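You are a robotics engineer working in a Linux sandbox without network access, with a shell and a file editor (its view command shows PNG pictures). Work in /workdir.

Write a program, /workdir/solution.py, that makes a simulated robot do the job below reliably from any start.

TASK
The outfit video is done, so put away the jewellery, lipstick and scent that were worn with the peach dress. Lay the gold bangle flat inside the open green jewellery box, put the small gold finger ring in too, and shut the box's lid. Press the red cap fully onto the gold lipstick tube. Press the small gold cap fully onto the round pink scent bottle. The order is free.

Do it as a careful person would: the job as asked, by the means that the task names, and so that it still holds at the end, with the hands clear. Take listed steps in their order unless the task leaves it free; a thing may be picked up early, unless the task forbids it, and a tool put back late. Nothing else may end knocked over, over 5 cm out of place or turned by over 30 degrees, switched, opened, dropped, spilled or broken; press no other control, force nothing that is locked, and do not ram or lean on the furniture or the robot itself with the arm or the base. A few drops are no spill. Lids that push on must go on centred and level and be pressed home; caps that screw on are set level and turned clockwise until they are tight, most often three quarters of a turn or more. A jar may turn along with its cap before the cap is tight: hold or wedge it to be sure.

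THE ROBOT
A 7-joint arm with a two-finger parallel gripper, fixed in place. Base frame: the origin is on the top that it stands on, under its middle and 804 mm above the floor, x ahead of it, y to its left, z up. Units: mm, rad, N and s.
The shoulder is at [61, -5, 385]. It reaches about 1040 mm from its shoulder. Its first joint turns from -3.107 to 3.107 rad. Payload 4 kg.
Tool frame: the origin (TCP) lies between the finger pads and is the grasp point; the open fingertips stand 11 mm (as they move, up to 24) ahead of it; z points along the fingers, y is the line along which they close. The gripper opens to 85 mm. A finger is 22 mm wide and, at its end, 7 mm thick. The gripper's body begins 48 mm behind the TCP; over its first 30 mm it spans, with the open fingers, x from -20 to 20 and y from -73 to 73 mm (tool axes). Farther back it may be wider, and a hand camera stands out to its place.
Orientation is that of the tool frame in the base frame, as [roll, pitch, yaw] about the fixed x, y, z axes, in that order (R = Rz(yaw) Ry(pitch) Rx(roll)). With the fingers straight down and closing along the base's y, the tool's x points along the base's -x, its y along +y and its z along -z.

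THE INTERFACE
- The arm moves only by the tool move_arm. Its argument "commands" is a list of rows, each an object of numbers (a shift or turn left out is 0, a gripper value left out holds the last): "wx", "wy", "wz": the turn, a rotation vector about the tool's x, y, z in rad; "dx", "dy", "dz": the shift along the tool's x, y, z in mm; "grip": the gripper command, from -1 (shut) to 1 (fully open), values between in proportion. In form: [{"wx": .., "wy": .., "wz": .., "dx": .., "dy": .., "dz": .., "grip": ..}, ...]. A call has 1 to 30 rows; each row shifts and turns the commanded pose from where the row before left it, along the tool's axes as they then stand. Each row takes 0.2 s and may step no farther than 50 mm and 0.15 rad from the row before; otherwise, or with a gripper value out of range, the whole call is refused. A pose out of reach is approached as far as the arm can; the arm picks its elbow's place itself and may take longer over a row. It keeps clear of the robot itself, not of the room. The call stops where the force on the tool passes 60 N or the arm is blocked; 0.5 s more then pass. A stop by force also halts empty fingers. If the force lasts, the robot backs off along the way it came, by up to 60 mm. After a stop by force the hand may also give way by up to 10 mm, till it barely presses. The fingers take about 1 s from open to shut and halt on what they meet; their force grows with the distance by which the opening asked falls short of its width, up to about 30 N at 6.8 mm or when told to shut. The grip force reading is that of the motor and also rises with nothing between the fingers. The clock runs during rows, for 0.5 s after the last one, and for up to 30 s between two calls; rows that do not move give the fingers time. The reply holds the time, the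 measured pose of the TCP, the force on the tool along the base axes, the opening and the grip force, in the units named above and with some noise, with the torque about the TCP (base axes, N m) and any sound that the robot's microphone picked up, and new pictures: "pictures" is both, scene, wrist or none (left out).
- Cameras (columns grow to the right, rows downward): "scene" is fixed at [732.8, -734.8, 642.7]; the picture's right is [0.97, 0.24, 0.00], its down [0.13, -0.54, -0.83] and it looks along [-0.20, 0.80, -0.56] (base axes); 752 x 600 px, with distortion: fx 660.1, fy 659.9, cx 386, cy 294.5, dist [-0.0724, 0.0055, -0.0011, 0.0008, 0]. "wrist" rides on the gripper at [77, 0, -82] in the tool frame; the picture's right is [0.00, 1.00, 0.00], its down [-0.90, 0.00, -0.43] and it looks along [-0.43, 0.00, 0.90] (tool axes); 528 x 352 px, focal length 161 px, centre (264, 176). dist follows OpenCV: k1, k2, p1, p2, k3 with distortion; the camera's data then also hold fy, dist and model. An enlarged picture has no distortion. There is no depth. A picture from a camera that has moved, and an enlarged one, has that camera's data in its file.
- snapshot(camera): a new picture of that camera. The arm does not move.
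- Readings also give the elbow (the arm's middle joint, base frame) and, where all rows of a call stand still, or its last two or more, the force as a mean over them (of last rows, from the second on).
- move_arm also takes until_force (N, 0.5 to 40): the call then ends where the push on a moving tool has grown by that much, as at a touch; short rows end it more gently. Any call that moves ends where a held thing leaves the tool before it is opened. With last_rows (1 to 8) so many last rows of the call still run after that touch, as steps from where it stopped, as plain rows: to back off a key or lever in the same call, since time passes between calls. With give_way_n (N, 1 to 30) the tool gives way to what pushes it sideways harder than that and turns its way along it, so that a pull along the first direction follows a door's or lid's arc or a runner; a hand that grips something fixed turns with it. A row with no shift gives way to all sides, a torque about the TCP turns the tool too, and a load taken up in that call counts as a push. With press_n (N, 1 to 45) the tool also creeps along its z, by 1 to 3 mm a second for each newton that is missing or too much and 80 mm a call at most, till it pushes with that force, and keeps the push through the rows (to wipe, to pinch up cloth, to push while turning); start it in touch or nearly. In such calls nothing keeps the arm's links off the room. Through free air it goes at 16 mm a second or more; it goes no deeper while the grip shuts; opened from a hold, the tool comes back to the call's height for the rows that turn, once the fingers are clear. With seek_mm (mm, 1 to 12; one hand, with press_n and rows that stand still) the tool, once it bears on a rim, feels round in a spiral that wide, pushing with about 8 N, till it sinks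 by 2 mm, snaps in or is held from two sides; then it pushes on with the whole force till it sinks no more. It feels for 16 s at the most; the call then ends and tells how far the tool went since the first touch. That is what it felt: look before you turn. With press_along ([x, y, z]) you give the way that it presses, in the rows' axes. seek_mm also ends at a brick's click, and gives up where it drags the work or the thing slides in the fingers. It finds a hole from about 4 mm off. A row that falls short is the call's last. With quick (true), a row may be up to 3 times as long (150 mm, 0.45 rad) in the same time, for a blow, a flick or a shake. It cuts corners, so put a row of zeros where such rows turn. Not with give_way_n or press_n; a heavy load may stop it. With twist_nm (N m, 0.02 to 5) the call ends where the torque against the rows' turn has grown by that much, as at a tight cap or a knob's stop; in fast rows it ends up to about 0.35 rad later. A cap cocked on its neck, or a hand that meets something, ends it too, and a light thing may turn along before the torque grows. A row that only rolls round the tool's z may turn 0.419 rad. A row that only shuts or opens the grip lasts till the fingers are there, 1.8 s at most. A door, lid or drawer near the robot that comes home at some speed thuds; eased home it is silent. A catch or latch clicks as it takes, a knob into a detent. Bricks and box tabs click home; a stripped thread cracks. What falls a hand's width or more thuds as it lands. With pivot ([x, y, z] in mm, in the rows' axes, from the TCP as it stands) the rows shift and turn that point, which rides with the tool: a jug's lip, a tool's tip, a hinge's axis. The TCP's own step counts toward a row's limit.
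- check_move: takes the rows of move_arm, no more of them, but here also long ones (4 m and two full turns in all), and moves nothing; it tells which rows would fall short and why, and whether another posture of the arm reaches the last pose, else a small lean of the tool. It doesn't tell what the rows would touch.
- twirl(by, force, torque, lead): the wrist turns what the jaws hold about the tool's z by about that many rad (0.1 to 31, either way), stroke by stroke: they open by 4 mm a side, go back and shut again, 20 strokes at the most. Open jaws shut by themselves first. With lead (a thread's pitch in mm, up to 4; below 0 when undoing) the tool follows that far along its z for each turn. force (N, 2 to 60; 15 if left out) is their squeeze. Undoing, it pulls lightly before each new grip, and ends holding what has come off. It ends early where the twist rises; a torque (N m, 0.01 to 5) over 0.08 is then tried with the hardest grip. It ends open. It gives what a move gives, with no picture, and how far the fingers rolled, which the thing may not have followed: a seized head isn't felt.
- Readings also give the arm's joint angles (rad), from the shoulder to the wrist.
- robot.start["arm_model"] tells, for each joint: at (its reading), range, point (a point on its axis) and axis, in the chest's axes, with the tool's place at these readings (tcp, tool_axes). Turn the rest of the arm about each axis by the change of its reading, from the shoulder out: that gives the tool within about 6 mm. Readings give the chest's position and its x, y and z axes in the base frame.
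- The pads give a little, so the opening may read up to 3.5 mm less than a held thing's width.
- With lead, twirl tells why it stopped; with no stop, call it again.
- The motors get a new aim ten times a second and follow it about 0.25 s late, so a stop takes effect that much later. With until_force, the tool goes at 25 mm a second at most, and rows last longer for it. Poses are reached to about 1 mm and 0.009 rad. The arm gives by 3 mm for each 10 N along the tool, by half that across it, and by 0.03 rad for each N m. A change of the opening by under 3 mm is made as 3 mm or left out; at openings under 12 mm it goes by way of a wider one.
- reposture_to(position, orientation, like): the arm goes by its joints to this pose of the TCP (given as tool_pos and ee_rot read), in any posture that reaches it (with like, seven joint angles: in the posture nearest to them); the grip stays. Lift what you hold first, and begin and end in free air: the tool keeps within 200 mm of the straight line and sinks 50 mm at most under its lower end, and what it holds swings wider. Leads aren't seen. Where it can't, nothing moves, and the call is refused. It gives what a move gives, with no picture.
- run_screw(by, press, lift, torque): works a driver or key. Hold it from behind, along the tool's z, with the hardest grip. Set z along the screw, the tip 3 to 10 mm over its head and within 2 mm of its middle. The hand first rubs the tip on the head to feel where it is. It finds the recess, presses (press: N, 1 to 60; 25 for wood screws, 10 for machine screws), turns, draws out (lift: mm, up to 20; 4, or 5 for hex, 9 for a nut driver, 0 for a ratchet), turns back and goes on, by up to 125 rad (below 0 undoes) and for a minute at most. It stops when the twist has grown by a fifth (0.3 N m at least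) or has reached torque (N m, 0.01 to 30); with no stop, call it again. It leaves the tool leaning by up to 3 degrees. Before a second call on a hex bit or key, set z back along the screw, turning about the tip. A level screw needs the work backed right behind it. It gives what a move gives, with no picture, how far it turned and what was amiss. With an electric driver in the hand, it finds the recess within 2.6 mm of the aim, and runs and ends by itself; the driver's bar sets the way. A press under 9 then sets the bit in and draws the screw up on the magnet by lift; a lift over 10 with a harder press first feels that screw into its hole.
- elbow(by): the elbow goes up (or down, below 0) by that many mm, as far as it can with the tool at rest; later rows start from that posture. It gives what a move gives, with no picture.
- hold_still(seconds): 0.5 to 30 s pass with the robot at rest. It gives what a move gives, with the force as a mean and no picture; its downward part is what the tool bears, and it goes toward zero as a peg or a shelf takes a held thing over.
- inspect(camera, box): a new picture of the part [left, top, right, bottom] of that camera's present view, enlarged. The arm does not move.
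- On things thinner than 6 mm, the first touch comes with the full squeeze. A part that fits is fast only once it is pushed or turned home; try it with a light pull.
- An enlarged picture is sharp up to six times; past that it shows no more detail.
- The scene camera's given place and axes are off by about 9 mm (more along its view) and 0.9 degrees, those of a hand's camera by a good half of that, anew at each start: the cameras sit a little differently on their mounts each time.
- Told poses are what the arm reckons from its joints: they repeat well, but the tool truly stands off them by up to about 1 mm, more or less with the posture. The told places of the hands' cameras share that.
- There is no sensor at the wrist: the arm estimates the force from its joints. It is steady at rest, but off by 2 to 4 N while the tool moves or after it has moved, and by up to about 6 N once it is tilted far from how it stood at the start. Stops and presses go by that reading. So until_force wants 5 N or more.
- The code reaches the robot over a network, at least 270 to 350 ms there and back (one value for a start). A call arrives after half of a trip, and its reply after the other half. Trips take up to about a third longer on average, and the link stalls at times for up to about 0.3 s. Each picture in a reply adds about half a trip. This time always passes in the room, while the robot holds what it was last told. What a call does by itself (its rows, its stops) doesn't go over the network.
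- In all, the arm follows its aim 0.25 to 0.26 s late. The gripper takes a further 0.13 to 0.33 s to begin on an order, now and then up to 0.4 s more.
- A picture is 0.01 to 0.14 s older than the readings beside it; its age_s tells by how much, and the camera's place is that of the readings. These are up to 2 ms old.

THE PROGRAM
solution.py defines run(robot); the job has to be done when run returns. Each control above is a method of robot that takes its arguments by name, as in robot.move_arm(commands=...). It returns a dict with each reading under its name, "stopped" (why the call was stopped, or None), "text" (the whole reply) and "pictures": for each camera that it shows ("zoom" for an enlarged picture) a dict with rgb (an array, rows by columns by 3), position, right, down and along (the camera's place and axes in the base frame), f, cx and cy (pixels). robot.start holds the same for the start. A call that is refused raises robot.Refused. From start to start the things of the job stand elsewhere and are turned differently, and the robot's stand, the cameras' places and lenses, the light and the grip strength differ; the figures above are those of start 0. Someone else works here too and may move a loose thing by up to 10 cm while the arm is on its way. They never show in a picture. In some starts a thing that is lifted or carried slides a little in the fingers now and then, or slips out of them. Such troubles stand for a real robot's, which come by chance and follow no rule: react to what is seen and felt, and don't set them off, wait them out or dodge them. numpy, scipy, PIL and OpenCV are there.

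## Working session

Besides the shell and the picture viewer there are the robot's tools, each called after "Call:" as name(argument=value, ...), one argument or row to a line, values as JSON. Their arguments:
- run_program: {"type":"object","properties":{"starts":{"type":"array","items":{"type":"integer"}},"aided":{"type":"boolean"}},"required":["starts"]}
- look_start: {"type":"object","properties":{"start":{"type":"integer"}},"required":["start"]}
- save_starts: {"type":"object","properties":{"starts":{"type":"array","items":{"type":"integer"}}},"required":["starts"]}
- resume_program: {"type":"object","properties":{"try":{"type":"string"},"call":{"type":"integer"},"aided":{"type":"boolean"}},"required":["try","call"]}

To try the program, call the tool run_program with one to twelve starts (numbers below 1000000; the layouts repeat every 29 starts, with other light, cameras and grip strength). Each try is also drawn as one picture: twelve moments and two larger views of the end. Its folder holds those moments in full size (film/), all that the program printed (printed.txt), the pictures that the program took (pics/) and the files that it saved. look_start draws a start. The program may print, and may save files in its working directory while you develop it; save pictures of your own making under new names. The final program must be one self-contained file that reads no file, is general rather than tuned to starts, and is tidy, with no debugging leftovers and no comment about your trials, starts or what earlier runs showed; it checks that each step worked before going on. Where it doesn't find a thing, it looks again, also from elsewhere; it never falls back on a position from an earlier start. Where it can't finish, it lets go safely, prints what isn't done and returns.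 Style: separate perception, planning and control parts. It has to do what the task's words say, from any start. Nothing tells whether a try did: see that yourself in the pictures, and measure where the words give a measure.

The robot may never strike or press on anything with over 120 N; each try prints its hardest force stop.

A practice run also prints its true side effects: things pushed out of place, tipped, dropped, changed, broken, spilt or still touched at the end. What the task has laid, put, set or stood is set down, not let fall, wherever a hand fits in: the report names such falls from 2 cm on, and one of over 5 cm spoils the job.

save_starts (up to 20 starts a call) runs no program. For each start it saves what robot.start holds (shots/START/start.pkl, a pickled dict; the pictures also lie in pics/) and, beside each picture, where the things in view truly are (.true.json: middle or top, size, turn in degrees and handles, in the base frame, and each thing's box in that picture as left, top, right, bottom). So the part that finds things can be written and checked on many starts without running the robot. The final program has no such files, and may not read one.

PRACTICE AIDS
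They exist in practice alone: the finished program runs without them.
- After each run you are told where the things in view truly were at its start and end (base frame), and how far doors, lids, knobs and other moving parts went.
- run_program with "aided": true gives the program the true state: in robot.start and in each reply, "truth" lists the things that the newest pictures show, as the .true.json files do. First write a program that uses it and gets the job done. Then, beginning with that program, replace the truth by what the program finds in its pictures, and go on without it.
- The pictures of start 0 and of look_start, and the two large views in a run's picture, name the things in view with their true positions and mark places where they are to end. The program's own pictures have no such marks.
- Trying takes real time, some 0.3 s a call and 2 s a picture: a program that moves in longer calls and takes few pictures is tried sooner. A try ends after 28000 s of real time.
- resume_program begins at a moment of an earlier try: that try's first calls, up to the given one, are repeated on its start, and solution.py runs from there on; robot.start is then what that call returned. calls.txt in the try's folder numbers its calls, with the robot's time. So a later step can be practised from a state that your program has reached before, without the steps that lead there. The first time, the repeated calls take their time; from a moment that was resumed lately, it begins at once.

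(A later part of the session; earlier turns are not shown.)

```bash
cd /workdir; wc -l src/*.py; cat src/g_job.py
```

```text
   24 src/a_head.py
  229 src/b_shapes.py
  269 src/c_vision.py
  204 src/d_cameras.py
  527 src/e_planning.py
  120 src/f_control.py
  505 src/g_job.py
 1878 total
# ======================================================================================
# The job
# ======================================================================================

ATTEMPTS = 10
HARMLESS_FALL = 25.0
LID_SHUT = 0.03           # the largest angle that is measured on a shut lid
CAP_GAP = 2.5             # the largest gap that is measured under a cap that is home
SEARCH_PLACES = [(520, -0.1), (400, 0.7), (760, -0.3), (330, 1.4), (780, 0.4), (300, -0.2), (620, 1.0)]


class Job:
    """Knows where the things are and what the hand holds, and does the steps."""

    def __init__(self, robot):
        self.arm = Arm(robot)
        self.cameras = Cameras(robot)
        self.table = 0.0
        self.things = {}          # those that the hand camera has confirmed
        self.hints = {}           # where the scene camera suggests them
        self.clutter = {}         # round each thing
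        self.fallen = {}          # how far each thing fell that has not been set down since
        self.vacated = []         # things as they lay where they were taken from
        self.failures = []        # poses of the tool at the setbacks of the present step
        self.lids = (LID_OPEN,)   # the angles at which the lid may be
        self.held = None          # the thing in the hand, in the hand camera's frame
        self.held_look = None     # the same as the pictures show it, in the tool frame

    # ---- what is known ----

    def others(self, *names):
        return [thing for name, thing in self.things.items() if name not in names]

    def room(self, *without):
        clutter = np.vstack([np.empty((0, 2)), *self.clutter.values()])
        return Room.among(self.table, self.others(*without), clutter, self.failures)

    def room_at(self, base, name):
        """The room for putting a thing on `base`; hoops in the box are too low to be in the way."""
        return self.room(name, *(HOOPS if base == BOX else [base]))

    @property
    def grip(self):
        """The tool's pose in the frame of the held thing."""
        return (self.cameras.seat @ self.held.pose).inverse()

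    def load(self, tool):
        """The held thing, with the tool at a pose."""
        return replace(self.held, pose=tool @ self.grip.inverse())

    @property
    def body(self):
        return carried_body(self.held.name, self.grip) if self.held else hand_points(round(self.arm.opening))

    @property
    def hand_screens(self):
        """What the hand and its load hide from the hand camera, in the tool frame."""
        return hand_screens(round(self.arm.opening)) + (self.load(ORIGIN).screens() if self.held else [])

    def guesses(self, name):
        known, box = self.things.get(name), self.things.get(BOX)
        if name in self.fallen:
            return fallen_guesses(name, self.table, box if box and (not known or outside(box, known.middle) < 120) else None)
        return guesses_for(name, self.table, self.lids)

    def spots(self, name):
        """The places, as (cost, pose), at which a thing may end."""
        if name in SOCKETS:
            return [(0, self.things[SOCKETS[name].base].pose.shifted(UP * SOCKETS[name].home))]
        box = self.things[BOX]
        return floor_spots(box, next((hoop for hoop in self.others(name) if hoop.name in HOOPS and lies_in(hoop, box)), None))

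    def free_places(self):
        """The places on the table from which things have been taken, the latest last."""
        return [thing.middle for thing in self.vacated if thing.points()[:, 2].min() < self.table + 4]

    # ---- moving and looking ----

    def route(self, goal, *without):
        shun = self.things.get(BOX) if self.held and self.held.name in HOOPS else None
        return plan_route(self.arm.pose, self.arm.twist, goal, self.body, self.room(*without), shun)

    def travel(self, goal, *without):
        _, poses = self.route(goal, *without)
        if poses is None:
            self.failures.append(goal)
            raise Setback("there is no clear way for the hand")
        self.arm.go(poses)

    def views_of(self, thing, distance, shifts, **wishes):
        point = thing.pose.apply(UP * (60 if thing.name == BOX else thing.height * 0.7))
        room = self.room() if thing.name == BOX else self.room(thing.name)
        return plan_views(point, distance, shifts, self.cameras.seat, self.body, room, **wishes)

    def close_up(self, thing, margin):
        points = thing.points()
        middle = (points.min(0) + points.max(0)) / 2
        return self.cameras.close_up(self.arm.pose, middle, np.linalg.norm(points - middle, axis=1).max() + margin)

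    def examine(self, name, view, allowed=within_reach):
        """Look closely at a view's candidates for a thing, and note the first that proves to be it."""
        others = self.others(name)
        for candidate in candidates(view, self.guesses(name), others, allowed):
            close = self.close_up(candidate, 15)
            if name in self.fallen:
                thing = interpret([close], candidate.middle, self.guesses(name), others)
            else:
                thing = confirm([close], candidate, others, 6, 2)
            if thing:
                self.things[name] = thing
                self.clutter[name] = clutter_in(view, self.table, self.things.values(), self.arm.pose.apply(self.body))
                return close
        return None

    def look_round(self, hint, sides):
        """Look for a thing near a place, from up to so many sides."""
        tried = []
        for _ in range(sides):
            self.travel(self.views_of(hint, 420 if hint.name == BOX else 330, [0], avoid=tried)[0])
            view = self.close_up(hint, 130)
            tried.append(view.pose.p)
            close = self.examine(hint.name, view, lambda point, margin: flat_distance(point, hint.middle) < 170 + margin)
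            if close:
                return close
        return None

    def search(self, name):
        """A close view of a thing: where it was, where the scene camera shows it, or else anywhere on the table."""
        hints = [self.things[name]] if name in self.things else self.hints.pop(name, [])[:1]
        close = hints and self.look_round(hints[0], 3 if name in self.fallen else 2)
        if not close:
            self.things.pop(name, None)
            for hint in candidates(self.cameras.overview("scene"), self.guesses(name), [])[:2]:
                close = close or self.look_round(hint, 2)
        for distance, angle in SEARCH_PLACES:
            if not close:
                self.travel(self.views_of(Thing(RING, level(table_place(distance, angle, self.table))), 400, [0])[0])
                close = self.examine(name, self.cameras.overview("wrist"))
        if not close:
            raise Setback(f"the {name} is not to be seen")
        return close

    def locate(self, name):
        """Find a thing; if it has fallen, also tell from several sides how it lies."""
        views = [self.search(name)]
        if name in self.fallen:
            thing = self.things[name]
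            for _ in range(2):
                self.travel(self.views_of(thing, 200, [0], slant=0.6, avoid=[view.pose.p for view in views])[0])
                views.append(self.close_up(thing, 20))
            self.things[name] = interpret(views[1:], thing.middle, self.guesses(name), self.others(name)) or thing
        return self.things[name]

    def views_from_two_sides(self, thing, like):
        """Close views of a thing from two places near the orientation `like`."""
        views = []
        for pose in self.views_of(thing, 270 if thing.name == BOX else 185, [-35, 35], like=like):
            self.travel(pose)
            views.append(self.close_up(thing, 12))
        return views

    def measure(self, name, like):
        """Place a thing exactly, with the hand near the orientation `like`."""
        thing = confirm(self.views_from_two_sides(self.things[name], like), self.things[name], self.others(name), 8, 3)
        if not thing:
            raise Setback(f"the {name} is not where it was")
        self.things[name] = thing
        return thing

    def sees_in_place(self, thing, tolerance):
        screens = [self.arm.pose.apply(screen) for screen in self.hand_screens] + screens_of(self.others(thing.name))
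        return is_unmoved(self.close_up(thing, 10), thing, screens, tolerance)

    def hover_over(self, thing, hover, *without):
        """Go to a pose over a thing, and make sure that the thing is still there."""
        self.travel(hover, *without)
        self.arm.settle(hover, 1.0)
        if not self.sees_in_place(thing, 5 if thing.name == BOX else 2.5):
            raise Setback(f"the {thing.name} is not where it was")

    def calibrate(self):
        """Measure how the hand camera sits and how high the table is, by viewing one thing from all round."""
        plans = [(name, calibration_poses(self.things[name].middle, self.cameras.seat, self.room()))
                 for name in (RING, BANGLE, GOLD_CAP, RED_CAP) if name in self.things]
        for name, poses in sorted(plans, key=lambda plan: -len(plan[1])):
            thing, sightings = self.things[name], []
            for pose in poses:
                self.travel(pose)
                view = self.close_up(thing, 28)
                seen = confirm([view], thing, [], 28, 15)
                if seen:
                    sightings.append((view, view.project(seen.middle)))
            if len(sightings) >= 6:
                mount, middle, misses = solve_mount(sightings, thing.middle)
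                if np.sum(misses < 1.1) >= max(6, 0.7 * len(misses)):
                    self.cameras.mount, self.table = mount, middle[2] - thing.height / 2
                    return
        raise Setback("the hand camera could not be calibrated")

    def get_bearings(self):
        self.hints = survey(self.cameras.overview("scene"), self.table)
        self.arm.grip(30)
        views = {}
        for name in SHAPES:
            try:
                views[name] = self.search(name)
            except Setback as setback:
                print(f"Looking round: {setback}.")
        self.calibrate()
        for name, view in views.items():
            old, true_view = self.things[name], view.placed(view.pose @ self.cameras.mount)
            place = true_view.at_height(view.project(old.middle), self.table + old.height / 2)
            self.things[name] = old.shifted(place - old.middle)

    # ---- handling ----

    def is_holding(self):
        return self.arm.opening > HOLDS[self.held.name].width - 3.8

    def check_grip(self):
        """Make sure that the thing is still held, and allow for any slide between the fingers."""
        if not self.is_holding():
            raise Setback(f"the {self.held.name} is not in the hand")
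        seat, thing = self.cameras.seat, self.load(ORIGIN)
        view = self.close_up(self.load(self.arm.pose), 10)
        near, fingers = view.placed(seat), hand_screens(round(self.arm.opening))
        if self.held_look is None:
            thing = fit([near], thing, (0, 2), 3, fingers).thing
        result = fit([near], self.held_look or thing, (2, 1, 2, 0.01, 0.03, 0.01), 4, fingers)
        if self.held_look is None:
            self.held_look = result.thing
        elif result.support > 0.5 and outline_shift(near, result.thing, self.held_look) > 0.8:
            thing = replace(thing, pose=result.thing.pose @ self.held_look.pose.inverse() @ thing.pose)
            self.held_look = result.thing
        self.held = replace(thing, pose=seat.inverse() @ thing.pose)
        return view

    def take(self, thing, visit):
        """Pick a thing up by a Visit planned for it; gives the Visit as it was made."""
        name, hold = thing.name, HOLDS[thing.name]
        self.arm.grip(hold.opening)
        measured = self.measure(name, visit.pose.R)
        visit = visit.shifted(measured.middle - thing.middle)
        self.hover_over(measured, visit.hover, name)
        # A hoop is so thin that the fingertips have to rest on what it lies on.
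        touched = self.arm.feel(visit.pose.shifted(UP * -6 * (name in HOOPS)))
        if touched and self.arm.pose.p[2] > visit.pose.p[2] + 3:
            self.arm.go([visit.hover], 20)
            raise Setback(f"the fingers met something above the {name}")
        if name in SOCKETS:
            self.arm.settle(visit.pose, 1.0, 2)
        self.arm.grip(0)
        if abs(self.arm.opening - hold.width) > 3.8:
            self.arm.grip(hold.opening)
            self.arm.go([visit.hover], 20)
            raise Setback(f"the fingers did not close on the {name}")
        camera = self.close_up(measured, 10).pose
        self.held, self.held_look = replace(measured, pose=camera.inverse() @ measured.pose), None
        self.vacated.append(self.things.pop(name))
        self.check_grip()
        self.arm.go([visit.hover], 20)
        return visit

    def set_down(self, visit):
        """From the hover, lower the held thing until it is borne; let go and draw back."""
        self.arm.settle(visit.hover, 1.0)
        self.arm.feel(visit.pose.shifted(UP * -12))
        if not self.is_holding():
            raise Setback(f"the {self.held.name} slipped out")
        self.arm.rise(1.0)
        self.let_go()
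        self.arm.go([visit.hover], 20)

    def let_go(self):
        """Open the fingers; how the thing lies is unsure until it has been looked at."""
        name = self.held.name
        self.things[name], self.held, self.fallen[name] = self.load(self.arm.pose), None, 0.0
        self.arm.grip(release_opening(name))

    def put_back(self):
        """Set the held thing down on the table, if possible where it was taken from."""
        self.check_grip()
        spots = [(0.3 * age, level([*place[:2], self.table + 1])) for age, place in enumerate(self.free_places()[::-1])]
        _, visit = plan_visit(spots, self.grip, self.body, self.room(), 30)
        if visit is None:
            raise Setback(f"the {self.held.name} cannot be put back")
        self.travel(visit.hover)
        self.set_down(visit)

    def transfer(self, name, base):
        visits = plan_transfer(self.things[name], self.room(name), self.spots(name), self.room_at(base, name))
        if visits is None:
            raise Setback(f"the hand cannot take the {name} as it lies")
        return visits

    def approach(self, base):
        """Carry the held thing to beside its place on `base`, from where that can be seen; gives the Visit there."""
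        name, target = self.held.name, self.things[base]
        room = self.room_at(base, name)
        _, visit = plan_placing(name, self.grip, self.arm.pose.p, self.spots(name), room)
        if visit is None:
            raise Setback(f"the {name} cannot be put in its place with this grip")

        def wish(pose):
            shown = shown_share(self.cameras.prospect(ORIGIN), self.hand_screens, pose.local(target.landmark()))
            return 3 * max(0, 0.7 - shown) + self.route(pose)[0]

        offsets = gate_offsets(visit.hover, self.body, target) if base == BOX else [45 * bearing(a) for a in SPINS[::3]]
        self.travel(plan_lookout(visit.hover, offsets, self.arm.pose, wish, self.body, room))
        return visit

    def bring(self, name, base):
        """Take a thing that has been located and hold it over its place on `base`; gives the Visit there."""
        self.locate(base)
        self.measure(base, self.transfer(name, base)[1].pose.R)
        self.take(self.things[name], self.transfer(name, base)[0])
        visit = self.approach(base)
        if not self.sees_in_place(self.things[base], 5 if base == BOX else 2):
            self.locate(base)
            self.measure(base, visit.pose.R)
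            visit = self.approach(base)
        self.check_grip()
        self.arm.go([visit.hover], 15)
        return visit

    def draw_out(self, ring):
        """If upright fingers cannot get round the ring, draw it over the table to where they can."""
        visit, way = plan_drawing(ring, self.room(RING))
        if visit:
            self.arm.grip(DRAWING_OPENING)
            self.hover_over(ring, visit.hover, RING)
            self.arm.feel(visit.pose.shifted(UP * -6))
            self.arm.go([self.arm.pose.shifted(way - UP * 0.5)], 5)
            self.arm.go([self.arm.pose.shifted(visit.hover.p - visit.pose.p)], 10)
            self.things[RING] = ring.shifted(way)
            self.locate(RING)

    def stand_up(self, name):
        """Turn a fallen cap, grip by grip, until it stands on its mouth."""
        for _ in range(5):
            cap = self.locate(name)
            if cap.axis[2] > 0.7:
                del self.fallen[name]
                return
            spots = [cap.middle] * bool(cap.middle[2] < self.table + 30) + self.free_places()
            _, visits = plan_righting(cap, self.room(name), spots)
            if visits is None:
                raise Setback(f"the hand cannot take the {name} as it lies")
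            self.take(cap, visits[0])
            self.travel(visits[1].hover)
            self.set_down(visits[1])
        raise Setback(f"the {name} does not stand upright")

    def lay_again(self, hoop):
        """Lift a hoop that has fallen into the box and set it down properly, if the fingers fit round it."""
        room = self.room(hoop.name)
        visits = plan_transfer(hoop, room, [(0, hoop.pose)], room)
        if visits:
            self.set_down(self.take(hoop, visits[0]))

    def push_home(self, cap):
        """Press a cap that sits loosely on its place, from above with the shut fingers."""
        self.arm.grip(0)
        visit = plan_pushing(cap, self.room(cap.name, SOCKETS[cap.name].base))
        self.hover_over(cap, visit.hover)
        self.arm.go([visit.pose.shifted(UP * 4)], 5)
        self.arm.press(visit.pose, np.inf, visit.pose.p[2] - self.gap_under(cap))
        self.arm.go([visit.hover], 20)

    def gap_under(self, cap):
        """How far a cap stands above its home."""
        socket = SOCKETS[cap.name]
        return cap.pose.p[2] - self.things[socket.base].pose.p[2] - socket.home

    # ---- the steps ----

    def stow(self, name):
        """Lay the bangle or the ring in the box."""
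        hoop = self.locate(name)
        if BOX not in self.things or not lies_in(hoop, self.things[BOX]):
            if name == RING:
                self.draw_out(hoop)
            self.set_down(self.bring(name, BOX))
        elif self.fallen.get(name, 0) > HARMLESS_FALL:
            self.lay_again(hoop)
        box = self.things[BOX]
        self.things[name] = Thing(name, level([*self.things[name].middle[:2], box.pose.p[2] + BOX_FLOOR]))
        if not lies_in(self.measure(name, self.arm.pose.R), box):
            raise Setback(f"the {name} does not lie flat in the box")
        self.fallen.pop(name, None)

    def shut_lid(self):
        """Ease the lid down by its knob."""
        box = self.locate(BOX)
        if box.lid > LID_SHUT:
            self.arm.grip(KNOB_WIDTH + 16)
            box = self.measure(BOX, plan_closing(box, self.room(BOX, *HOOPS))[0].R)
            above, first, *arc = plan_closing(box, self.room(BOX, *HOOPS))
            self.hover_over(box, above)
            self.lids = (LID_OPEN, 0.0)
            if self.arm.feel(first):
                raise Setback("the fingers met the lid")
            self.arm.settle(first, 1.0, 2)
            self.arm.grip(0)
            if abs(self.arm.opening - KNOB_WIDTH) > 4.5:
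                self.arm.grip(KNOB_WIDTH + 16)
                raise Setback("the fingers did not close on the knob")
            self.arm.follow(arc[:-1], 5)
            self.arm.feel(arc[-1].shifted(UP * -6), 1.0)
            self.things[BOX], short = replace(box, lid=0.0), self.arm.pose.p[2] - arc[-1].p[2]
            self.arm.grip(KNOB_WIDTH + 16)
            self.arm.rise(50)
            if short > 6:
                raise Setback("the lid did not come right down")
        if self.measure(BOX, self.arm.pose.R).lid > LID_SHUT:
            raise Setback("the lid is not shut")

    def put_on(self, name):
        """Take a cap, guide it onto its place and press; tells whether it snapped."""
        socket = SOCKETS[name]
        if name in self.fallen:
            self.stand_up(name)
        else:
            self.locate(name)
        visit = self.bring(name, socket.base)
        mouth = self.check_grip().pose.apply(self.held.pose.p)
        home = self.arm.pose.shifted(self.things[socket.base].pose.apply(UP * socket.home) - mouth)
        rim = home.p[2] + socket.rim - socket.home
        for offset in [(0, 0), (0.7, 0), (-0.7, 0), (0, 0.7), (0, -0.7), (1.5, 0), (-1.5, 0)]:
            line = home.shifted(turn(UP * heading_of(home.R)) @ [*offset, 0])
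            self.arm.settle(line.shifted(UP * (rim + 4 - line.p[2])), 0.35)
            outcome = self.arm.press(line, rim, home.p[2])
            if not self.is_holding():
                raise Setback(f"the {name} slipped out")
            if outcome != "rim":
                self.let_go()
                self.arm.rise(45)
                return outcome == "home"
            self.arm.rise(8)
        self.arm.go([visit.hover], 20)
        raise Setback(f"the {name} catches on the rim")

    def seated(self, name):
        """The cap, measured, if it sits on the thing that it belongs to; else None."""
        socket = SOCKETS[name]
        cap, base = self.things.get(name), self.things.get(socket.base)
        if not cap or not base or flat_distance(cap.middle, base.middle) > 15:
            return None
        views = self.views_from_two_sides(cap, attitude(heading_of(self.arm.pose.R), 0.5))
        guesses = [Thing(name, base.pose.shifted(UP * height)) for height in np.arange(socket.home, socket.rim + 12, 4)]
        best = max((fit(views, guess, (1, 1, 3), 2.5) for guess in guesses), key=lambda result: result.support)
        if best.support < 0.55:
            return None
        self.things[name] = best.thing
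        return best.thing

    def cap(self, name):
        """Press a cap fully onto the thing that it belongs to."""
        snapped = False
        cap = self.seated(name)
        if not cap:
            snapped = self.put_on(name)
            cap = self.seated(name)
        if cap and (not snapped or self.gap_under(cap) > CAP_GAP):
            self.push_home(cap)
            cap = self.seated(name)
        if not cap or self.gap_under(cap) > CAP_GAP:
            raise Setback(f"the {name} is not on")

    def withdraw(self):
        """Note a thing that has slipped out, put back one that is still held, and get the hand clear."""
        if self.held and not self.is_holding():
            name, place = self.held.name, self.load(self.arm.pose).pose.p
            self.things[name], self.held = Thing(name, level([*place[:2], self.table])), None
            self.fallen[name] = place[2] - self.table
        if self.held:
            self.put_back()
        self.arm.rise(max(0, self.table + CLUTTER_HEIGHT - self.arm.pose.apply(self.body)[:, 2].min()))
        self.arm.unwind()

    def attempt(self, step, *arguments):
        """Do a step, retrying after setbacks; tells whether it got done."""
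        self.failures = []
        for _ in range(ATTEMPTS):
            try:
                self.withdraw()
                step(*arguments)
                return True
            except Setback as setback:
                print(f"Setback: {setback}.")
                self.failures.append(self.arm.pose)
        return False


def run(robot):
    job = Job(robot)
    job.attempt(job.get_bearings)
    done = {"the bangle is not in the box": job.attempt(job.stow, BANGLE),
            "the ring is not in the box": job.attempt(job.stow, RING)}
    done |= {"the lid is not shut": all(done.values()) and job.attempt(job.shut_lid),
             "the lipstick is not capped": job.attempt(job.cap, RED_CAP),
             "the scent is not capped": job.attempt(job.cap, GOLD_CAP),
             "the hand is not clear": job.attempt(job.withdraw)}
    left = [what for what, succeeded in done.items() if not succeeded]
    print("Not done: " + "; ".join(left) + "." if left else "All done.")
```

```bash
cd /workdir; cat src/e_planning.py
```

```text
# ======================================================================================
# Planning
# ======================================================================================

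SHOULDER = np.array([60.0, 0.0, 385.0])
UPPER_ARM, FOREARM, WRIST_TO_TCP = 420.8, 314.4, 309.5
STAND = [(ORIGIN, np.array([-135.0, -140.0, -10.0]), np.array([130.0, 265.0, 102.0])),
         (ORIGIN, np.array([-70.0, -70.0, 0.0]), np.array([125.0, 70.0, 450.0])),
         (ORIGIN, np.array([-115.0, 135.0, 0.0]), np.array([-15.0, 235.0, 1200.0]))]
EASY_DISTANCE = 480.0     # from the arm's axis; there the hand can turn and lean every way
CLUTTER_HEIGHT = 80.0     # what else lies about on the table is taken to be lower than this
DRAWING_OPENING = 14      # a ring that is drawn along nestles in this gap between the fingertips
SPINS = np.radians(np.arange(0, 360, 15))


def attitude(heading, tilt=0.0):
    """Fingers down with the camera toward `heading`, then leaned so that they point that way by `tilt`."""
    return turn(UP * heading) @ turn([0, -tilt, 0]) @ np.diag([1.0, -1.0, -1.0])


def heading_of(R):
    return np.arctan2(R[0, 1], -R[1, 1])


def azimuth(point):
    return np.arctan2(point[1] - SHOULDER[1], point[0] - SHOULDER[0])


def table_place(distance, angle, z):
    """The place at a distance and an azimuth from the arm's upright axis."""
    return SHOULDER * [1, 1, 0] + distance * bearing(angle) + UP * z


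def wrist_of(pose):
    return pose.p - WRIST_TO_TCP * pose.R[:, 2]


def twist_of(pose):
    """How far the hand is turned from having its camera on the side away from the robot."""
    return wrap(heading_of(pose.R) - azimuth(wrist_of(pose)))


def stretch(pose):
    """How near the arm is to its limits of reach at a pose: 0 when at ease, infinite beyond them."""
    wrist = wrist_of(pose)
    span, out = np.linalg.norm(wrist - SHOULDER), flat_distance(wrist, SHOULDER)
    if not 260 < span < 722 or out < 200:
        return np.inf
    slope = np.arctan2(wrist[2] - SHOULDER[2], out) - np.arccos((FOREARM ** 2 + span ** 2 - UPPER_ARM ** 2) / (2 * FOREARM * span))
    along, under = (pose.R[:, 2] @ (bearing(azimuth(wrist)) * np.cos(a) + UP * np.sin(a)) for a in (slope, slope - np.pi / 2))
    if along < np.cos(1.9):
        return np.inf
    # A wrist that straightens may flip over, and then has less room to turn.
    return (max(0, span - 660) / 45) ** 2 + (max(0, 300 - span) / 30) ** 2 + 2.5 * max(0, 0.45 - under)


def strain(pose):
    """The cost of working at a pose."""
    twist = abs(twist_of(pose))
    return stretch(pose) + 0.15 * twist ** 2 + 4 * max(0, twist - 2.55) if twist < 2.88 else np.inf


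class Room:
    """What the hand has to keep clear of: the table, blocks that stand for things, and unknown clutter.

    It also keeps the hand from the poses in `failures`, so that a second try goes another way.
    """

    def __init__(self, table, blocks, clutter=(), failures=()):
        self.table, self.failures = table, failures
        self.blocks = [(frame @ level((low + high) / 2), (high - low) / 2) for frame, low, high in blocks]
        self.clutter = cKDTree(clutter) if len(clutter) else None

    @classmethod
    def among(cls, table, things, clutter=(), failures=()):
        return cls(table, STAND + [part for thing in things for part in thing.blocks()], clutter, failures)

    def gaps(self, points):
        """For each of a stack of point sets its distance from the nearest block, up to 30."""
        cloud = points.reshape(-1, 3)
        low, high, gaps = cloud.min(0), cloud.max(0), np.full(len(cloud), 30.0)
        for frame, half in self.blocks:
            extent = np.abs(frame.R) @ half + 30
            if np.all((frame.p + extent > low) & (frame.p - extent < high)):
                near = np.flatnonzero(cloud[:, 2] < frame.p[2] + extent[2])
                beyond = np.abs(frame.local(cloud[near])) - half
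                x, y, z = beyond.T
                outside = np.sqrt(np.maximum(x, 0) ** 2 + np.maximum(y, 0) ** 2 + np.maximum(z, 0) ** 2)
                gaps[near] = np.minimum(gaps[near], outside)
        return gaps.reshape(points.shape[:-1]).min(-1)

    def risk(self, poses, body, wanted=14.0):
        """The cost of bringing the body to these poses; infinite if it would touch something."""
        first = poses[0].apply(body)
        if first[:, 2].min() < self.table - 1.5 or self.gaps(first) < 1.0:
            return np.inf
        gap = self.gaps(np.array([pose.apply(body) for pose in poses])).min()
        if gap < 1.0:
            return np.inf
        low = first[first[:, 2] < self.table + CLUTTER_HEIGHT]
        crowding = 0.0
        if self.clutter is not None and len(low):
            crowding = np.mean(np.clip(1 - self.clutter.query(low[:, :2])[0] / 25, 0, 1) ** 2)
        headroom = first[body[:, 2] < -50, 2].min() - self.table
        repeats = sum(max(0, 1 - np.linalg.norm(failure.p - poses[0].p) / 100 - angle_between(failure.R, poses[0].R) / 0.6)
                      for failure in self.failures)
        return 4 * max(0, 1 - gap / wanted) ** 2 + 4 * max(0, 1 - headroom / 35) ** 2 + 8 * crowding + repeats


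def cheapest(options, surcharge):
    """Of (cost, option) pairs the one whose cost and surcharge are least: (total, option)."""
    best = (np.inf, None)
    for cost, option in sorted(options, key=lambda pair: pair[0]):
        if cost >= best[0]:
            break
        total = cost + surcharge(option)
        if total < best[0]:
            best = (total, option)
    return best


def between(start, goal, step):
    """Poses along the straight way from one pose to another, without the first."""
    swing = Rotation.from_matrix(goal.R @ start.R.T).as_rotvec()
    count = max(1, int(np.ceil(max(np.linalg.norm(goal.p - start.p) / step, np.linalg.norm(swing) / 0.13))))
    return [Pose(start.p + share * (goal.p - start.p), turn(share * swing) @ start.R)
            for share in np.arange(1, count + 1) / count]


def sweep(start, twist, goal, way, turning, leaning):
    """Poses that take the hand round the robot by the places in `way`; `turning` and `leaning` time its turns."""
    def lean(pose):
        return attitude(heading_of(pose.R)).T @ pose.R

    def heading(pose, twist):
        return twist + wrap(azimuth(wrist_of(pose)) - azimuth(pose.p))

    stops = [start.p, *way, goal.p]
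    marks = np.cumsum([0] + [flat_distance(a, b) + 1 for a, b in zip(stops, stops[1:])])
    distances, angles = [flat_distance(stop, SHOULDER) for stop in stops], [azimuth(stop) for stop in stops]
    first, last = heading(start, twist), heading(goal, twist_of(goal))
    swing = Rotation.from_matrix(lean(start).T @ lean(goal)).as_rotvec()
    count = int(np.hypot(marks[-1], goal.p[2] - start.p[2]) / 30 + (abs(last - first) + np.linalg.norm(swing)) / 0.13) + 1
    poses = []
    for share in np.arange(1, count + 1) / count:
        distance, angle = (np.interp(share * marks[-1], marks, values) for values in (distances, angles))
        turned, leaned = (np.interp(share, timing, (0, 1)) for timing in (turning, leaning))
        R = attitude(angle + first + turned * (last - first)) @ lean(start) @ turn(leaned * swing)
        poses.append(Pose(table_place(distance, angle, start.p[2] + share * (goal.p[2] - start.p[2])), R))
    return poses


def outside(box, points):
    """How far each point lies beside the box, seen from above."""
    return np.linalg.norm(np.maximum(np.abs(box.pose.local(points)[..., :2]) - BOX_HALF, 0), axis=-1)


def ways_round(box, start, goal, room):
    """(cost, places passed) of the best ways round the box; they stay among the things, so over the table."""
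    among = cv2.convexHull(np.float32([start, goal, *(frame.p for frame, _ in room.blocks)])[:, :2].copy())
    ways = [[]]
    for margin in (45, 80, 120):
        corners = box.pose.apply(np.array([(1, 1, 0), (1, -1, 0), (-1, -1, 0), (-1, 1, 0)]) * [*BOX_HALF + margin, 0])
        ways += [[corners[(first + step * k) % 4] for k in range(count)]
                 for first in range(4) for step, count in ((1, 1), (1, 2), (-1, 2))]
    options = []
    for way in ways:
        stops = [start, *way, goal]
        if not way or outside(box, np.linspace(stops[:-1], stops[1:], 12)).min() > 0:
            extra = sum(map(flat_distance, stops, stops[1:])) - flat_distance(start, goal)
            astray = max(-cv2.pointPolygonTest(among, stop[:2].tolist(), True) for stop in stops)
            options.append((extra / 200 + max(0, astray - 40) / 30, way))
    return sorted(options, key=lambda pair: pair[0])[:7]


def plan_route(start, twist, goal, body, room, shun=None):
    """A way up from `start`, across above the clutter, and down to `goal`, as low as is safe: (cost, poses).

    It goes round the box `shun` rather than over it, so that nothing can fall into that from a height.
    """
    def raised(pose, height, slanted):
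        rise = max(0.0, room.table + height - pose.apply(body)[:, 2].min())
        return pose.shifted(rise * (pose.R[:, 2] / min(pose.R[2, 2], -0.5) if slanted else UP))

    def build(height, slanted, *manner):
        top, far = raised(start, height, slanted), raised(goal, height, slanted)
        return between(start, top, 15), sweep(top, twist, far, *manner), between(far, goal, 15)

    def surcharge(option):
        up, across, down = build(*option)
        effort = max(stretch(pose) for pose in across + down) + min(max(stretch(pose) for pose in up), 3.0)
        if effort == np.inf:
            return np.inf
        points = np.array([pose.apply(body) for pose in up + across + down])
        gaps = room.gaps(points)
        wanted = np.concatenate([np.full(len(up), ends[0]), np.full(len(across), 20), np.full(len(down), ends[1])])
        if np.any(gaps < np.minimum(1.0, wanted - 0.5)):
            return np.inf
        sag = max(0.0, room.table + CLUTTER_HEIGHT - points[len(up):len(up) + len(across), :, 2].min())
        cost = 0.2 * effort + sag / 5 + np.max(np.minimum(wanted, 20) - gaps).clip(0) / 3
        if shun:
            margins = outside(shun, points[:, body[:, 2] > 15].mean(1))
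            cost += max(0, min(30, margins[0], margins[-1]) - margins.min()) / 4
        return cost

    ends = room.gaps(np.array([start.apply(body), goal.apply(body)]))
    ways = ways_round(shun, start.p, goal.p, room) if shun else [(0, [])]
    ways.append((3, [table_place(EASY_DISTANCE, (azimuth(start.p) + azimuth(goal.p)) / 2, 0)]))
    timings = [(0, 1), (0, 0.4), (0.6, 1)]
    options = [(extra + rise / (45 if shun else 80) + 0.2 * slanted + 0.15 * (turning != (0, 1)) + 0.15 * (leaning != (0, 1)),
                (CLUTTER_HEIGHT + 6 + rise, slanted, way, turning, leaning))
               for rise, slanted, (extra, way), turning, leaning
               in itertools.product((0, 30, 65, 110, 160), (False, True), ways, timings, timings)]
    cost, option = cheapest(options, surcharge)
    if option is None:
        return cost, None
    up, across, down = build(*option)
    return cost, [up[-1], *across, down[-1]]


def plan_views(point, distance, shifts, seat, body, room, like=None, slant=0.38, avoid=()):
    """Poses, `shifts` apart sideways, from which the hand camera sees a point past the fingers.

    They keep to the orientation `like`, or else look at about `slant` from the vertical; and they keep
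    the camera away from the places in `avoid`.
    """
    sight = turn([0, -0.2, 0]) @ UP
    attitudes = [attitude(azimuth(point) + spin, tilt) for spin in SPINS[::2] for tilt in np.radians(np.arange(-30, 61, 10))]
    options = []
    for R in attitudes + ([] if like is None else [like]):
        ray = R @ sight
        for extra in (0, 30, 60, 100):
            eye = point - (distance + extra) * ray
            poses = [Pose(eye + shift * R[:, 1] - R @ seat.p, R) for shift in shifts]
            off = abs(np.arccos(-ray[2]) - slant) * 3 + 0.5 * abs(twist_of(poses[0])) if like is None else angle_between(R, like) * 3
            stale = sum(max(0, 4 - np.linalg.norm(eye - place) / 40) for place in avoid)
            options.append((max(map(strain, poses)) + off + stale + extra / 60, poses))

    def surcharge(poses):
        if min(pose.apply(body)[:, 2].min() for pose in poses) < room.table + CLUTTER_HEIGHT + 5:
            return np.inf
        lines = np.array([np.linspace(point + UP * 25, pose.apply(seat.p), 40) for pose in poses])
        return room.risk(poses, body, 30) + max(0, 15 - room.gaps(lines).min()) / 4

    _, poses = cheapest(options, surcharge)
    if poses is None:
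        raise Setback("there is no place to look from")
    return poses


def calibration_poses(point, seat, room):
    """Poses that show a point to the hand camera from many sides and in many parts of its picture."""
    poses = []
    for twist, tilt, seen_at in [(-1.7, 0, (10, 0, 200)), (-1.7, 0, (40, 0, 330)), (0, 0, (40, 0, 330)),
                                 (1.7, 0, (40, 0, 330)), (1.7, 0, (10, 0, 200)), (0, 0, (10, 0, 190)),
                                 (0, 0, (110, 90, 200)), (0, 0, (110, -90, 200)), (0, 0.45, (0, 0, 220)),
                                 (0, -0.25, (110, 0, 190)), (-0.9, 0.3, (60, 0, 230)), (0.9, 0.3, (60, 0, 230))]:
        R = attitude(azimuth(point) + twist, tilt)
        for rise in (0, 50):
            pose = Pose(point - R @ seen_at + UP * rise, R)
            line = np.linspace(point + UP * 25, pose.apply(seat.p), 40)
            if strain(pose) + room.risk([pose], hand_points(30), 30) < 4 and room.gaps(line) > 10:
                poses.append(pose)
                break
    return poses


@dataclass(frozen=True)
class Hold:
    """How a thing is gripped."""
    width: float          # between the pads
    opening: float        # to go round the thing
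    height: float         # of the pads' lowest corner above the thing's foot
    sides: tuple          # how far beside the thing's middle the grip may lie
    tilts: tuple          # in degrees
    tilt_cost: float


HOLDS = {BANGLE: Hold(5.6, 22, 0.2, (-32.2, 32.2), (0, 8, -8, 16, -16, 24, 32), 10.0),
         RING: Hold(24.4, 38, 0.2, (0,), (0, 4, -4, 8, -8, 12, -12, 16, -16, 20, -20, 26), 35.0),
         RED_CAP: Hold(19.2, 35, 13.0, (0,), tuple(range(-20, 71, 5)), 1.5),
         GOLD_CAP: Hold(21.0, 37, 5.0, (0,), tuple(range(-20, 71, 5)), 1.5)}


def low_corner(tilt, opening):
    """The point between the fingertips' lowest corners, in the frame of a tool that leans by `tilt`."""
    return np.array([-PAD_HALF if tilt >= 0 else PAD_HALF, 0, fingertip(opening)])


def grips_for(name):
    """(cost, pose of the tool in the thing's frame) for each way to hold a thing."""
    hold, grips = HOLDS[name], []
    for tilt, side in itertools.product(np.radians(hold.tilts), hold.sides):
        R, corner = attitude(0, tilt), low_corner(tilt, hold.width)
        # A leaning pad reaches low only near its corner, so the thing is taken nearer to that.
        if name in SOCKETS:
            ahead = PAD_HALF * np.cos(2 * tilt)
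        else:
            ahead = min(PAD_HALF, 0.19 * Thing(name, ORIGIN).height / max(abs(np.tan(tilt)), 1e-3))
        grips.append((hold.tilt_cost * abs(tilt), Pose(np.array([np.sign(corner[0]) * ahead, side, hold.height]) - R @ corner, R)))
    return grips


@dataclass(frozen=True)
class Visit:
    """A pose at which the hand works, and the one above it from which it comes and to which it returns."""
    pose: Pose
    hover: Pose

    def shifted(self, by):
        return Visit(self.pose.shifted(by), self.hover.shifted(by))

    def shaft(self):
        """Poses on the way out, and on past the hover."""
        return [self.pose.shifted(share * (self.hover.p - self.pose.p)) for share in (0, 0.2, 0.4, 0.6, 0.8, 1, 1.4, 1.8)]


def plan_visit(spots, grip, body, room, rise, slanted=False, entry=None):
    """The best Visit that has the tool at `grip` on a round thing at one of the (cost, pose) spots: (cost, visit).

    The hand leaves straight up or, if `slanted`, also along its fingers. It is best if the hand can also
    stand at the offset `entry` from the hover.
    """
    options = []
    for (cost, spot), spun in itertools.product(spots, [level(np.zeros(3), spin) @ grip for spin in SPINS]):
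        pose = spot @ spun
        if pose.R[2, 2] < -0.25:
            for extra, way in [(0, UP), (0.1, -pose.R[:, 2])][:1 + slanted]:
                visit = Visit(pose, pose.shifted(way * rise))
                effort = max(strain(pose), strain(visit.hover)) + 5 * abs(pose.R[2, 1])
                entering = 0 if entry is None else 0.5 * min(strain(visit.hover.shifted(entry)), 4)
                options.append((cost + extra + effort + entering, visit))
    return cheapest(options, lambda visit: room.risk(visit.shaft(), body))


def carried_body(name, grip):
    """Points of the hand, opened enough to let go, and of the thing that it holds at `grip`."""
    return np.vstack([hand_points(release_opening(name)), grip.local(Thing(name, ORIGIN).points()[::3])])


def release_opening(name):
    return max(15, round(HOLDS[name].width + 8))


def plan_placing(name, grip, origin, spots, room):
    """The best Visit that puts a thing, held at `grip` and brought from `origin`, at one of the spots: (cost, visit)."""
    if name in SOCKETS:
        return plan_visit(spots, grip, carried_body(name, grip), room, 22 + SOCKETS[name].rim - SOCKETS[name].home)
    spot = spots[0][1]
    entry = 140 * np.sign(spot.local(origin)[1]) * spot.R[:, 1]
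    return plan_visit(spots, grip, carried_body(name, grip), room, BOX_HEIGHT - BOX_FLOOR + 4, entry=entry)


def plan_transfer(thing, room, spots, room_at_spots):
    """The Visits that pick a thing up and, in the same grip, put it at one of the spots; None if there are none."""
    visits = {}

    def surcharge(grip):
        body = hand_points(HOLDS[thing.name].opening)
        cost, pick = plan_visit([(0, thing.pose)], grip, body, room, thing.height + 15, slanted=True)
        more, put = plan_placing(thing.name, grip, thing.middle, spots, room_at_spots) if pick else (0, None)
        visits[id(grip)] = pick, put
        return cost + more

    _, grip = cheapest(grips_for(thing.name), surcharge)
    return grip and visits[id(grip)]


def plan_drawing(ring, room):
    """How leaning fingers draw a ring to where upright ones can take it: the Visit just beyond it, and the way.

    Both are None if that is not needed, or not possible.
    """
    upright = [(cost, grip) for cost, grip in grips_for(RING) if grip.R[2, 2] < -np.cos(0.1)]
    body = hand_points(DRAWING_OPENING)

    @lru_cache(maxsize=None)
    def unease(spin, distance):
        spot = ring.pose.shifted(distance * bearing(spin))
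        return min(plan_visit([(cost, spot)], grip, hand_points(HOLDS[RING].opening), room, 19)[0] for cost, grip in upright)

    def surcharge(option):
        visit, spin, distance = option
        way = distance * bearing(spin)
        cost = room.risk([*visit.shaft(), visit.pose.shifted(way / 2), visit.pose.shifted(way)], body)
        if cost == np.inf:
            return cost
        # The table's edge counts among the clutter.
        margin = room.clutter.query(np.linspace(ring.middle, ring.middle + way, 7)[2:, :2])[0].min() if room.clutter else np.inf
        return cost + max(0, 35 - margin) / 3 + unease(spin, distance)

    options = []
    for tilt, spin, distance in itertools.product(np.radians((16, -16, 28, -28, 40, -40, 52, -52)), SPINS, (20, 30, 45, 65, 90)):
        R = attitude(spin + np.pi * (tilt > 0), tilt)
        pose = Pose(ring.pose.p - (ring.radius + 4) * bearing(spin) - R @ low_corner(tilt, DRAWING_OPENING), R)
        cost = distance / 20 + abs(tilt) + strain(pose) + strain(pose.shifted(distance * bearing(spin)))
        options.append((cost, (Visit(pose, pose.shifted(-25 * R[:, 2])), spin, distance)))
    _, best = cheapest(options, surcharge) if unease(0, 0) > 5 else (0, None)
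    return (best[0], best[2] * bearing(best[1])) if best else (None, None)


def plan_pushing(cap, room):
    """The Visit at which the shut fingertips bear on the top of a cap."""
    visits = []
    for tilt in np.radians(np.arange(0, 61, 10)):
        R = attitude(0, tilt)
        grip = Pose(UP * cap.height - R @ [-PAD_HALF * (tilt > 0), 0, fingertip(0)], R)
        cost, visit = plan_visit([(0, cap.pose)], grip, hand_points(0), room, 20)
        visits.append((cost + 3 * tilt, visit))
    _, visit = min(visits, key=lambda pair: pair[0])
    if visit is None:
        raise Setback(f"the hand cannot get onto the {cap.name}")
    return visit


def gate_offsets(hover, body, box):
    """Level shifts that take the fingertips and what they hold from over the box to beside it, away from the lid."""
    tips = hover.apply(body[body[:, 2] > 15])
    ways = [box.pose.R @ bearing(angle) for angle in np.radians(np.arange(80, 281, 20))]
    return [way * next(d for d in range(0, 400, 5) if outside(box, tips + d * way).min() > 12) for way in ways]


def plan_lookout(hover, offsets, start, wish, body, room):
    """A pose at one of the offsets from a hover, from which the hand can come in; `wish` gives a pose's further cost."""
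    def surcharge(pose):
        cost = room.risk([pose, pose.shifted(UP * 30)], body) + room.risk(between(pose, hover, 10), body, 4)
        return cost + wish(pose) if cost < np.inf else cost

    poses = [hover.shifted(offset) for offset in offsets]
    options = [(strain(pose) + (flat_distance(pose.p, hover.p) + flat_distance(pose.p, start.p)) / 200, pose) for pose in poses]
    return cheapest(options, surcharge)[1] or hover


def plan_righting(cap, room, spots, steps=3):
    """The next move that brings a fallen cap toward standing on its mouth: (cost, (pick, put)).

    One grip turns it by a quarter at the most, or only takes it to where the arm has the room for that.
    """
    hold = HOLDS[cap.name]
    body, fingers = hand_points(hold.opening), hand_points(round(hold.width))

    def visit(pose):
        return Visit(pose, pose.shifted(UP * 35))

    def effort(pose):
        return max(strain(pose), strain(visit(pose).hover))

    def moves(tilt):
        """The pick at this lean, and the ways to put the cap down again."""
        picks = []
        for heading in headings:
            R = attitude(heading, tilt)
            pose = Pose(cap.middle - R[:, 2] * (fingertip(hold.width) - 5), R)
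            pose = pose.shifted(UP * max(0, room.table + 1.5 - pose.apply(fingers)[:, 2].min()))
            picks.append((effort(pose) + 0.5 * abs(tilt), pose))
        cost, pick = cheapest(picks, lambda pose: room.risk(visit(pose).shaft(), body))
        if pick is None:
            return
        held = replace(cap, pose=pick.inverse() @ cap.pose)
        for lean, spot, heading in itertools.product((tilt - np.pi / 2, tilt, tilt + np.pi / 2), spots, SPINS[::2]):
            R = attitude(heading, lean)
            upward = round((R @ held.axis)[2])
            if -0.6 < lean < 1.1 and upward >= max(cap.axis[2] - 0.1, 2 - steps):
                pose = Pose(spot - R @ held.middle, R)
                lowest = pose.apply(np.vstack([fingers, held.points()]))[:, 2].min()
                pose = pose.shifted(UP * (room.table - lowest))
                way = flat_distance(spot, cap.middle) / 200
                yield cost + effort(pose) + way + 4 * (1 - upward), (pick, pose, replace(cap, pose=pose @ held.pose))

    def surcharge(move):
        _, put, laid = move
        cost = room.risk(visit(put).shaft(), body)
        if laid.axis[2] < 0.7 and cost < np.inf:
            cost += plan_righting(laid, room, [laid.middle], 1 - round(laid.axis[2]))[0] / 2
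        return cost

    # A cap that is as long as it is wide can also be taken by its ends.
    quarters = (0, 1, 2, 3) if abs(cap.height - hold.width) < 2 else (0, 2)
    headings = SPINS if abs(cap.axis[2]) > 0.7 else np.arctan2(cap.axis[1], cap.axis[0]) + np.pi / 2 * np.array(quarters)
    options = [move for tilt in np.radians((-33, 0, 20, 40, 57)) for move in moves(tilt)]
    cost, move = cheapest(options, surcharge)
    return cost, move and (visit(move[0]), visit(move[1]))


def floor_spots(box, other=None):
    """(cost, pose) of places on the box's floor; best in the middle, or round or within the `other` hoop."""
    if other is None:
        options = [(abs(x) / 40 + abs(y) / 25, x, y) for x in (-4, 0) for y in range(-21, 22, 7)]
    else:
        centre = np.clip(box.pose.local(other.middle)[:2], (-8, -20), (4, 20))
        options = [(np.hypot(x, y) / 4, *(centre + (x, y))) for x in (-8, -4, 0) for y in (-8, -4, 0, 4, 8)]
    return [(cost, box.pose @ level((x, y, BOX_FLOOR))) for cost, x, y in options]


def lies_in(thing, box):
    """Whether a hoop lies flat on the box's floor."""
    points = box.pose.local(thing.points())
    return bool(np.all(np.abs(points[:, :2]) < BOX_INNER_HALF + 2) and points[:, 2].max() < BOX_FLOOR + 13)


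def plan_closing(box, room):
    """Poses that take the lid from open to shut by its knob; the first is the one above the knob."""
    head = KNOB + UP * 10.5
    lids = [replace(box, lid=angle).lid_pose for angle in np.linspace(box.lid, 0, 21)]
    slab = Room(0, [(ORIGIN, *box.blocks()[-2][1:])])

    def path(side, first, last, offset):
        upright = box.pose.R @ attitude(0 if side > 0 else np.pi)
        pinch = np.array([-side * offset, 0, fingertip(KNOB_WIDTH) - 5])
        leans = [turn(box.pose.R[:, 1] * lean) @ upright for lean in np.linspace(first, last, len(lids))]
        return [Pose(lid.apply(head) - R @ pinch, R) for lid, R in zip(lids, leans)]

    def surcharge(poses):
        fingers = np.array([lid.local(pose.apply(hand_points(KNOB_WIDTH))) for lid, pose in zip(lids, poses)])
        gap = slab.gaps(fingers).min()
        return np.inf if gap < 0.5 else max(0, 2.5 - gap) + room.risk(poses[::2], hand_points(KNOB_WIDTH + 16))

    options = []
    for side, first, last, offset in itertools.product((1, -1), (0.45, 0.3, 0.15, 0.07, 0), (0, -0.15, -0.3, 0.15), (5, 7)):
        poses = path(side, min(first, box.lid), last, offset)
        options.append((max(map(strain, poses[::4])) + 2 * abs(last) - first + 0.3 * (side < 0) + offset / 5, poses))
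    _, poses = cheapest(options, surcharge)
    if poses is None:
        raise Setback("the hand cannot follow the lid")
    return [poses[0].shifted(-45 * poses[0].R[:, 2]), *poses]
```

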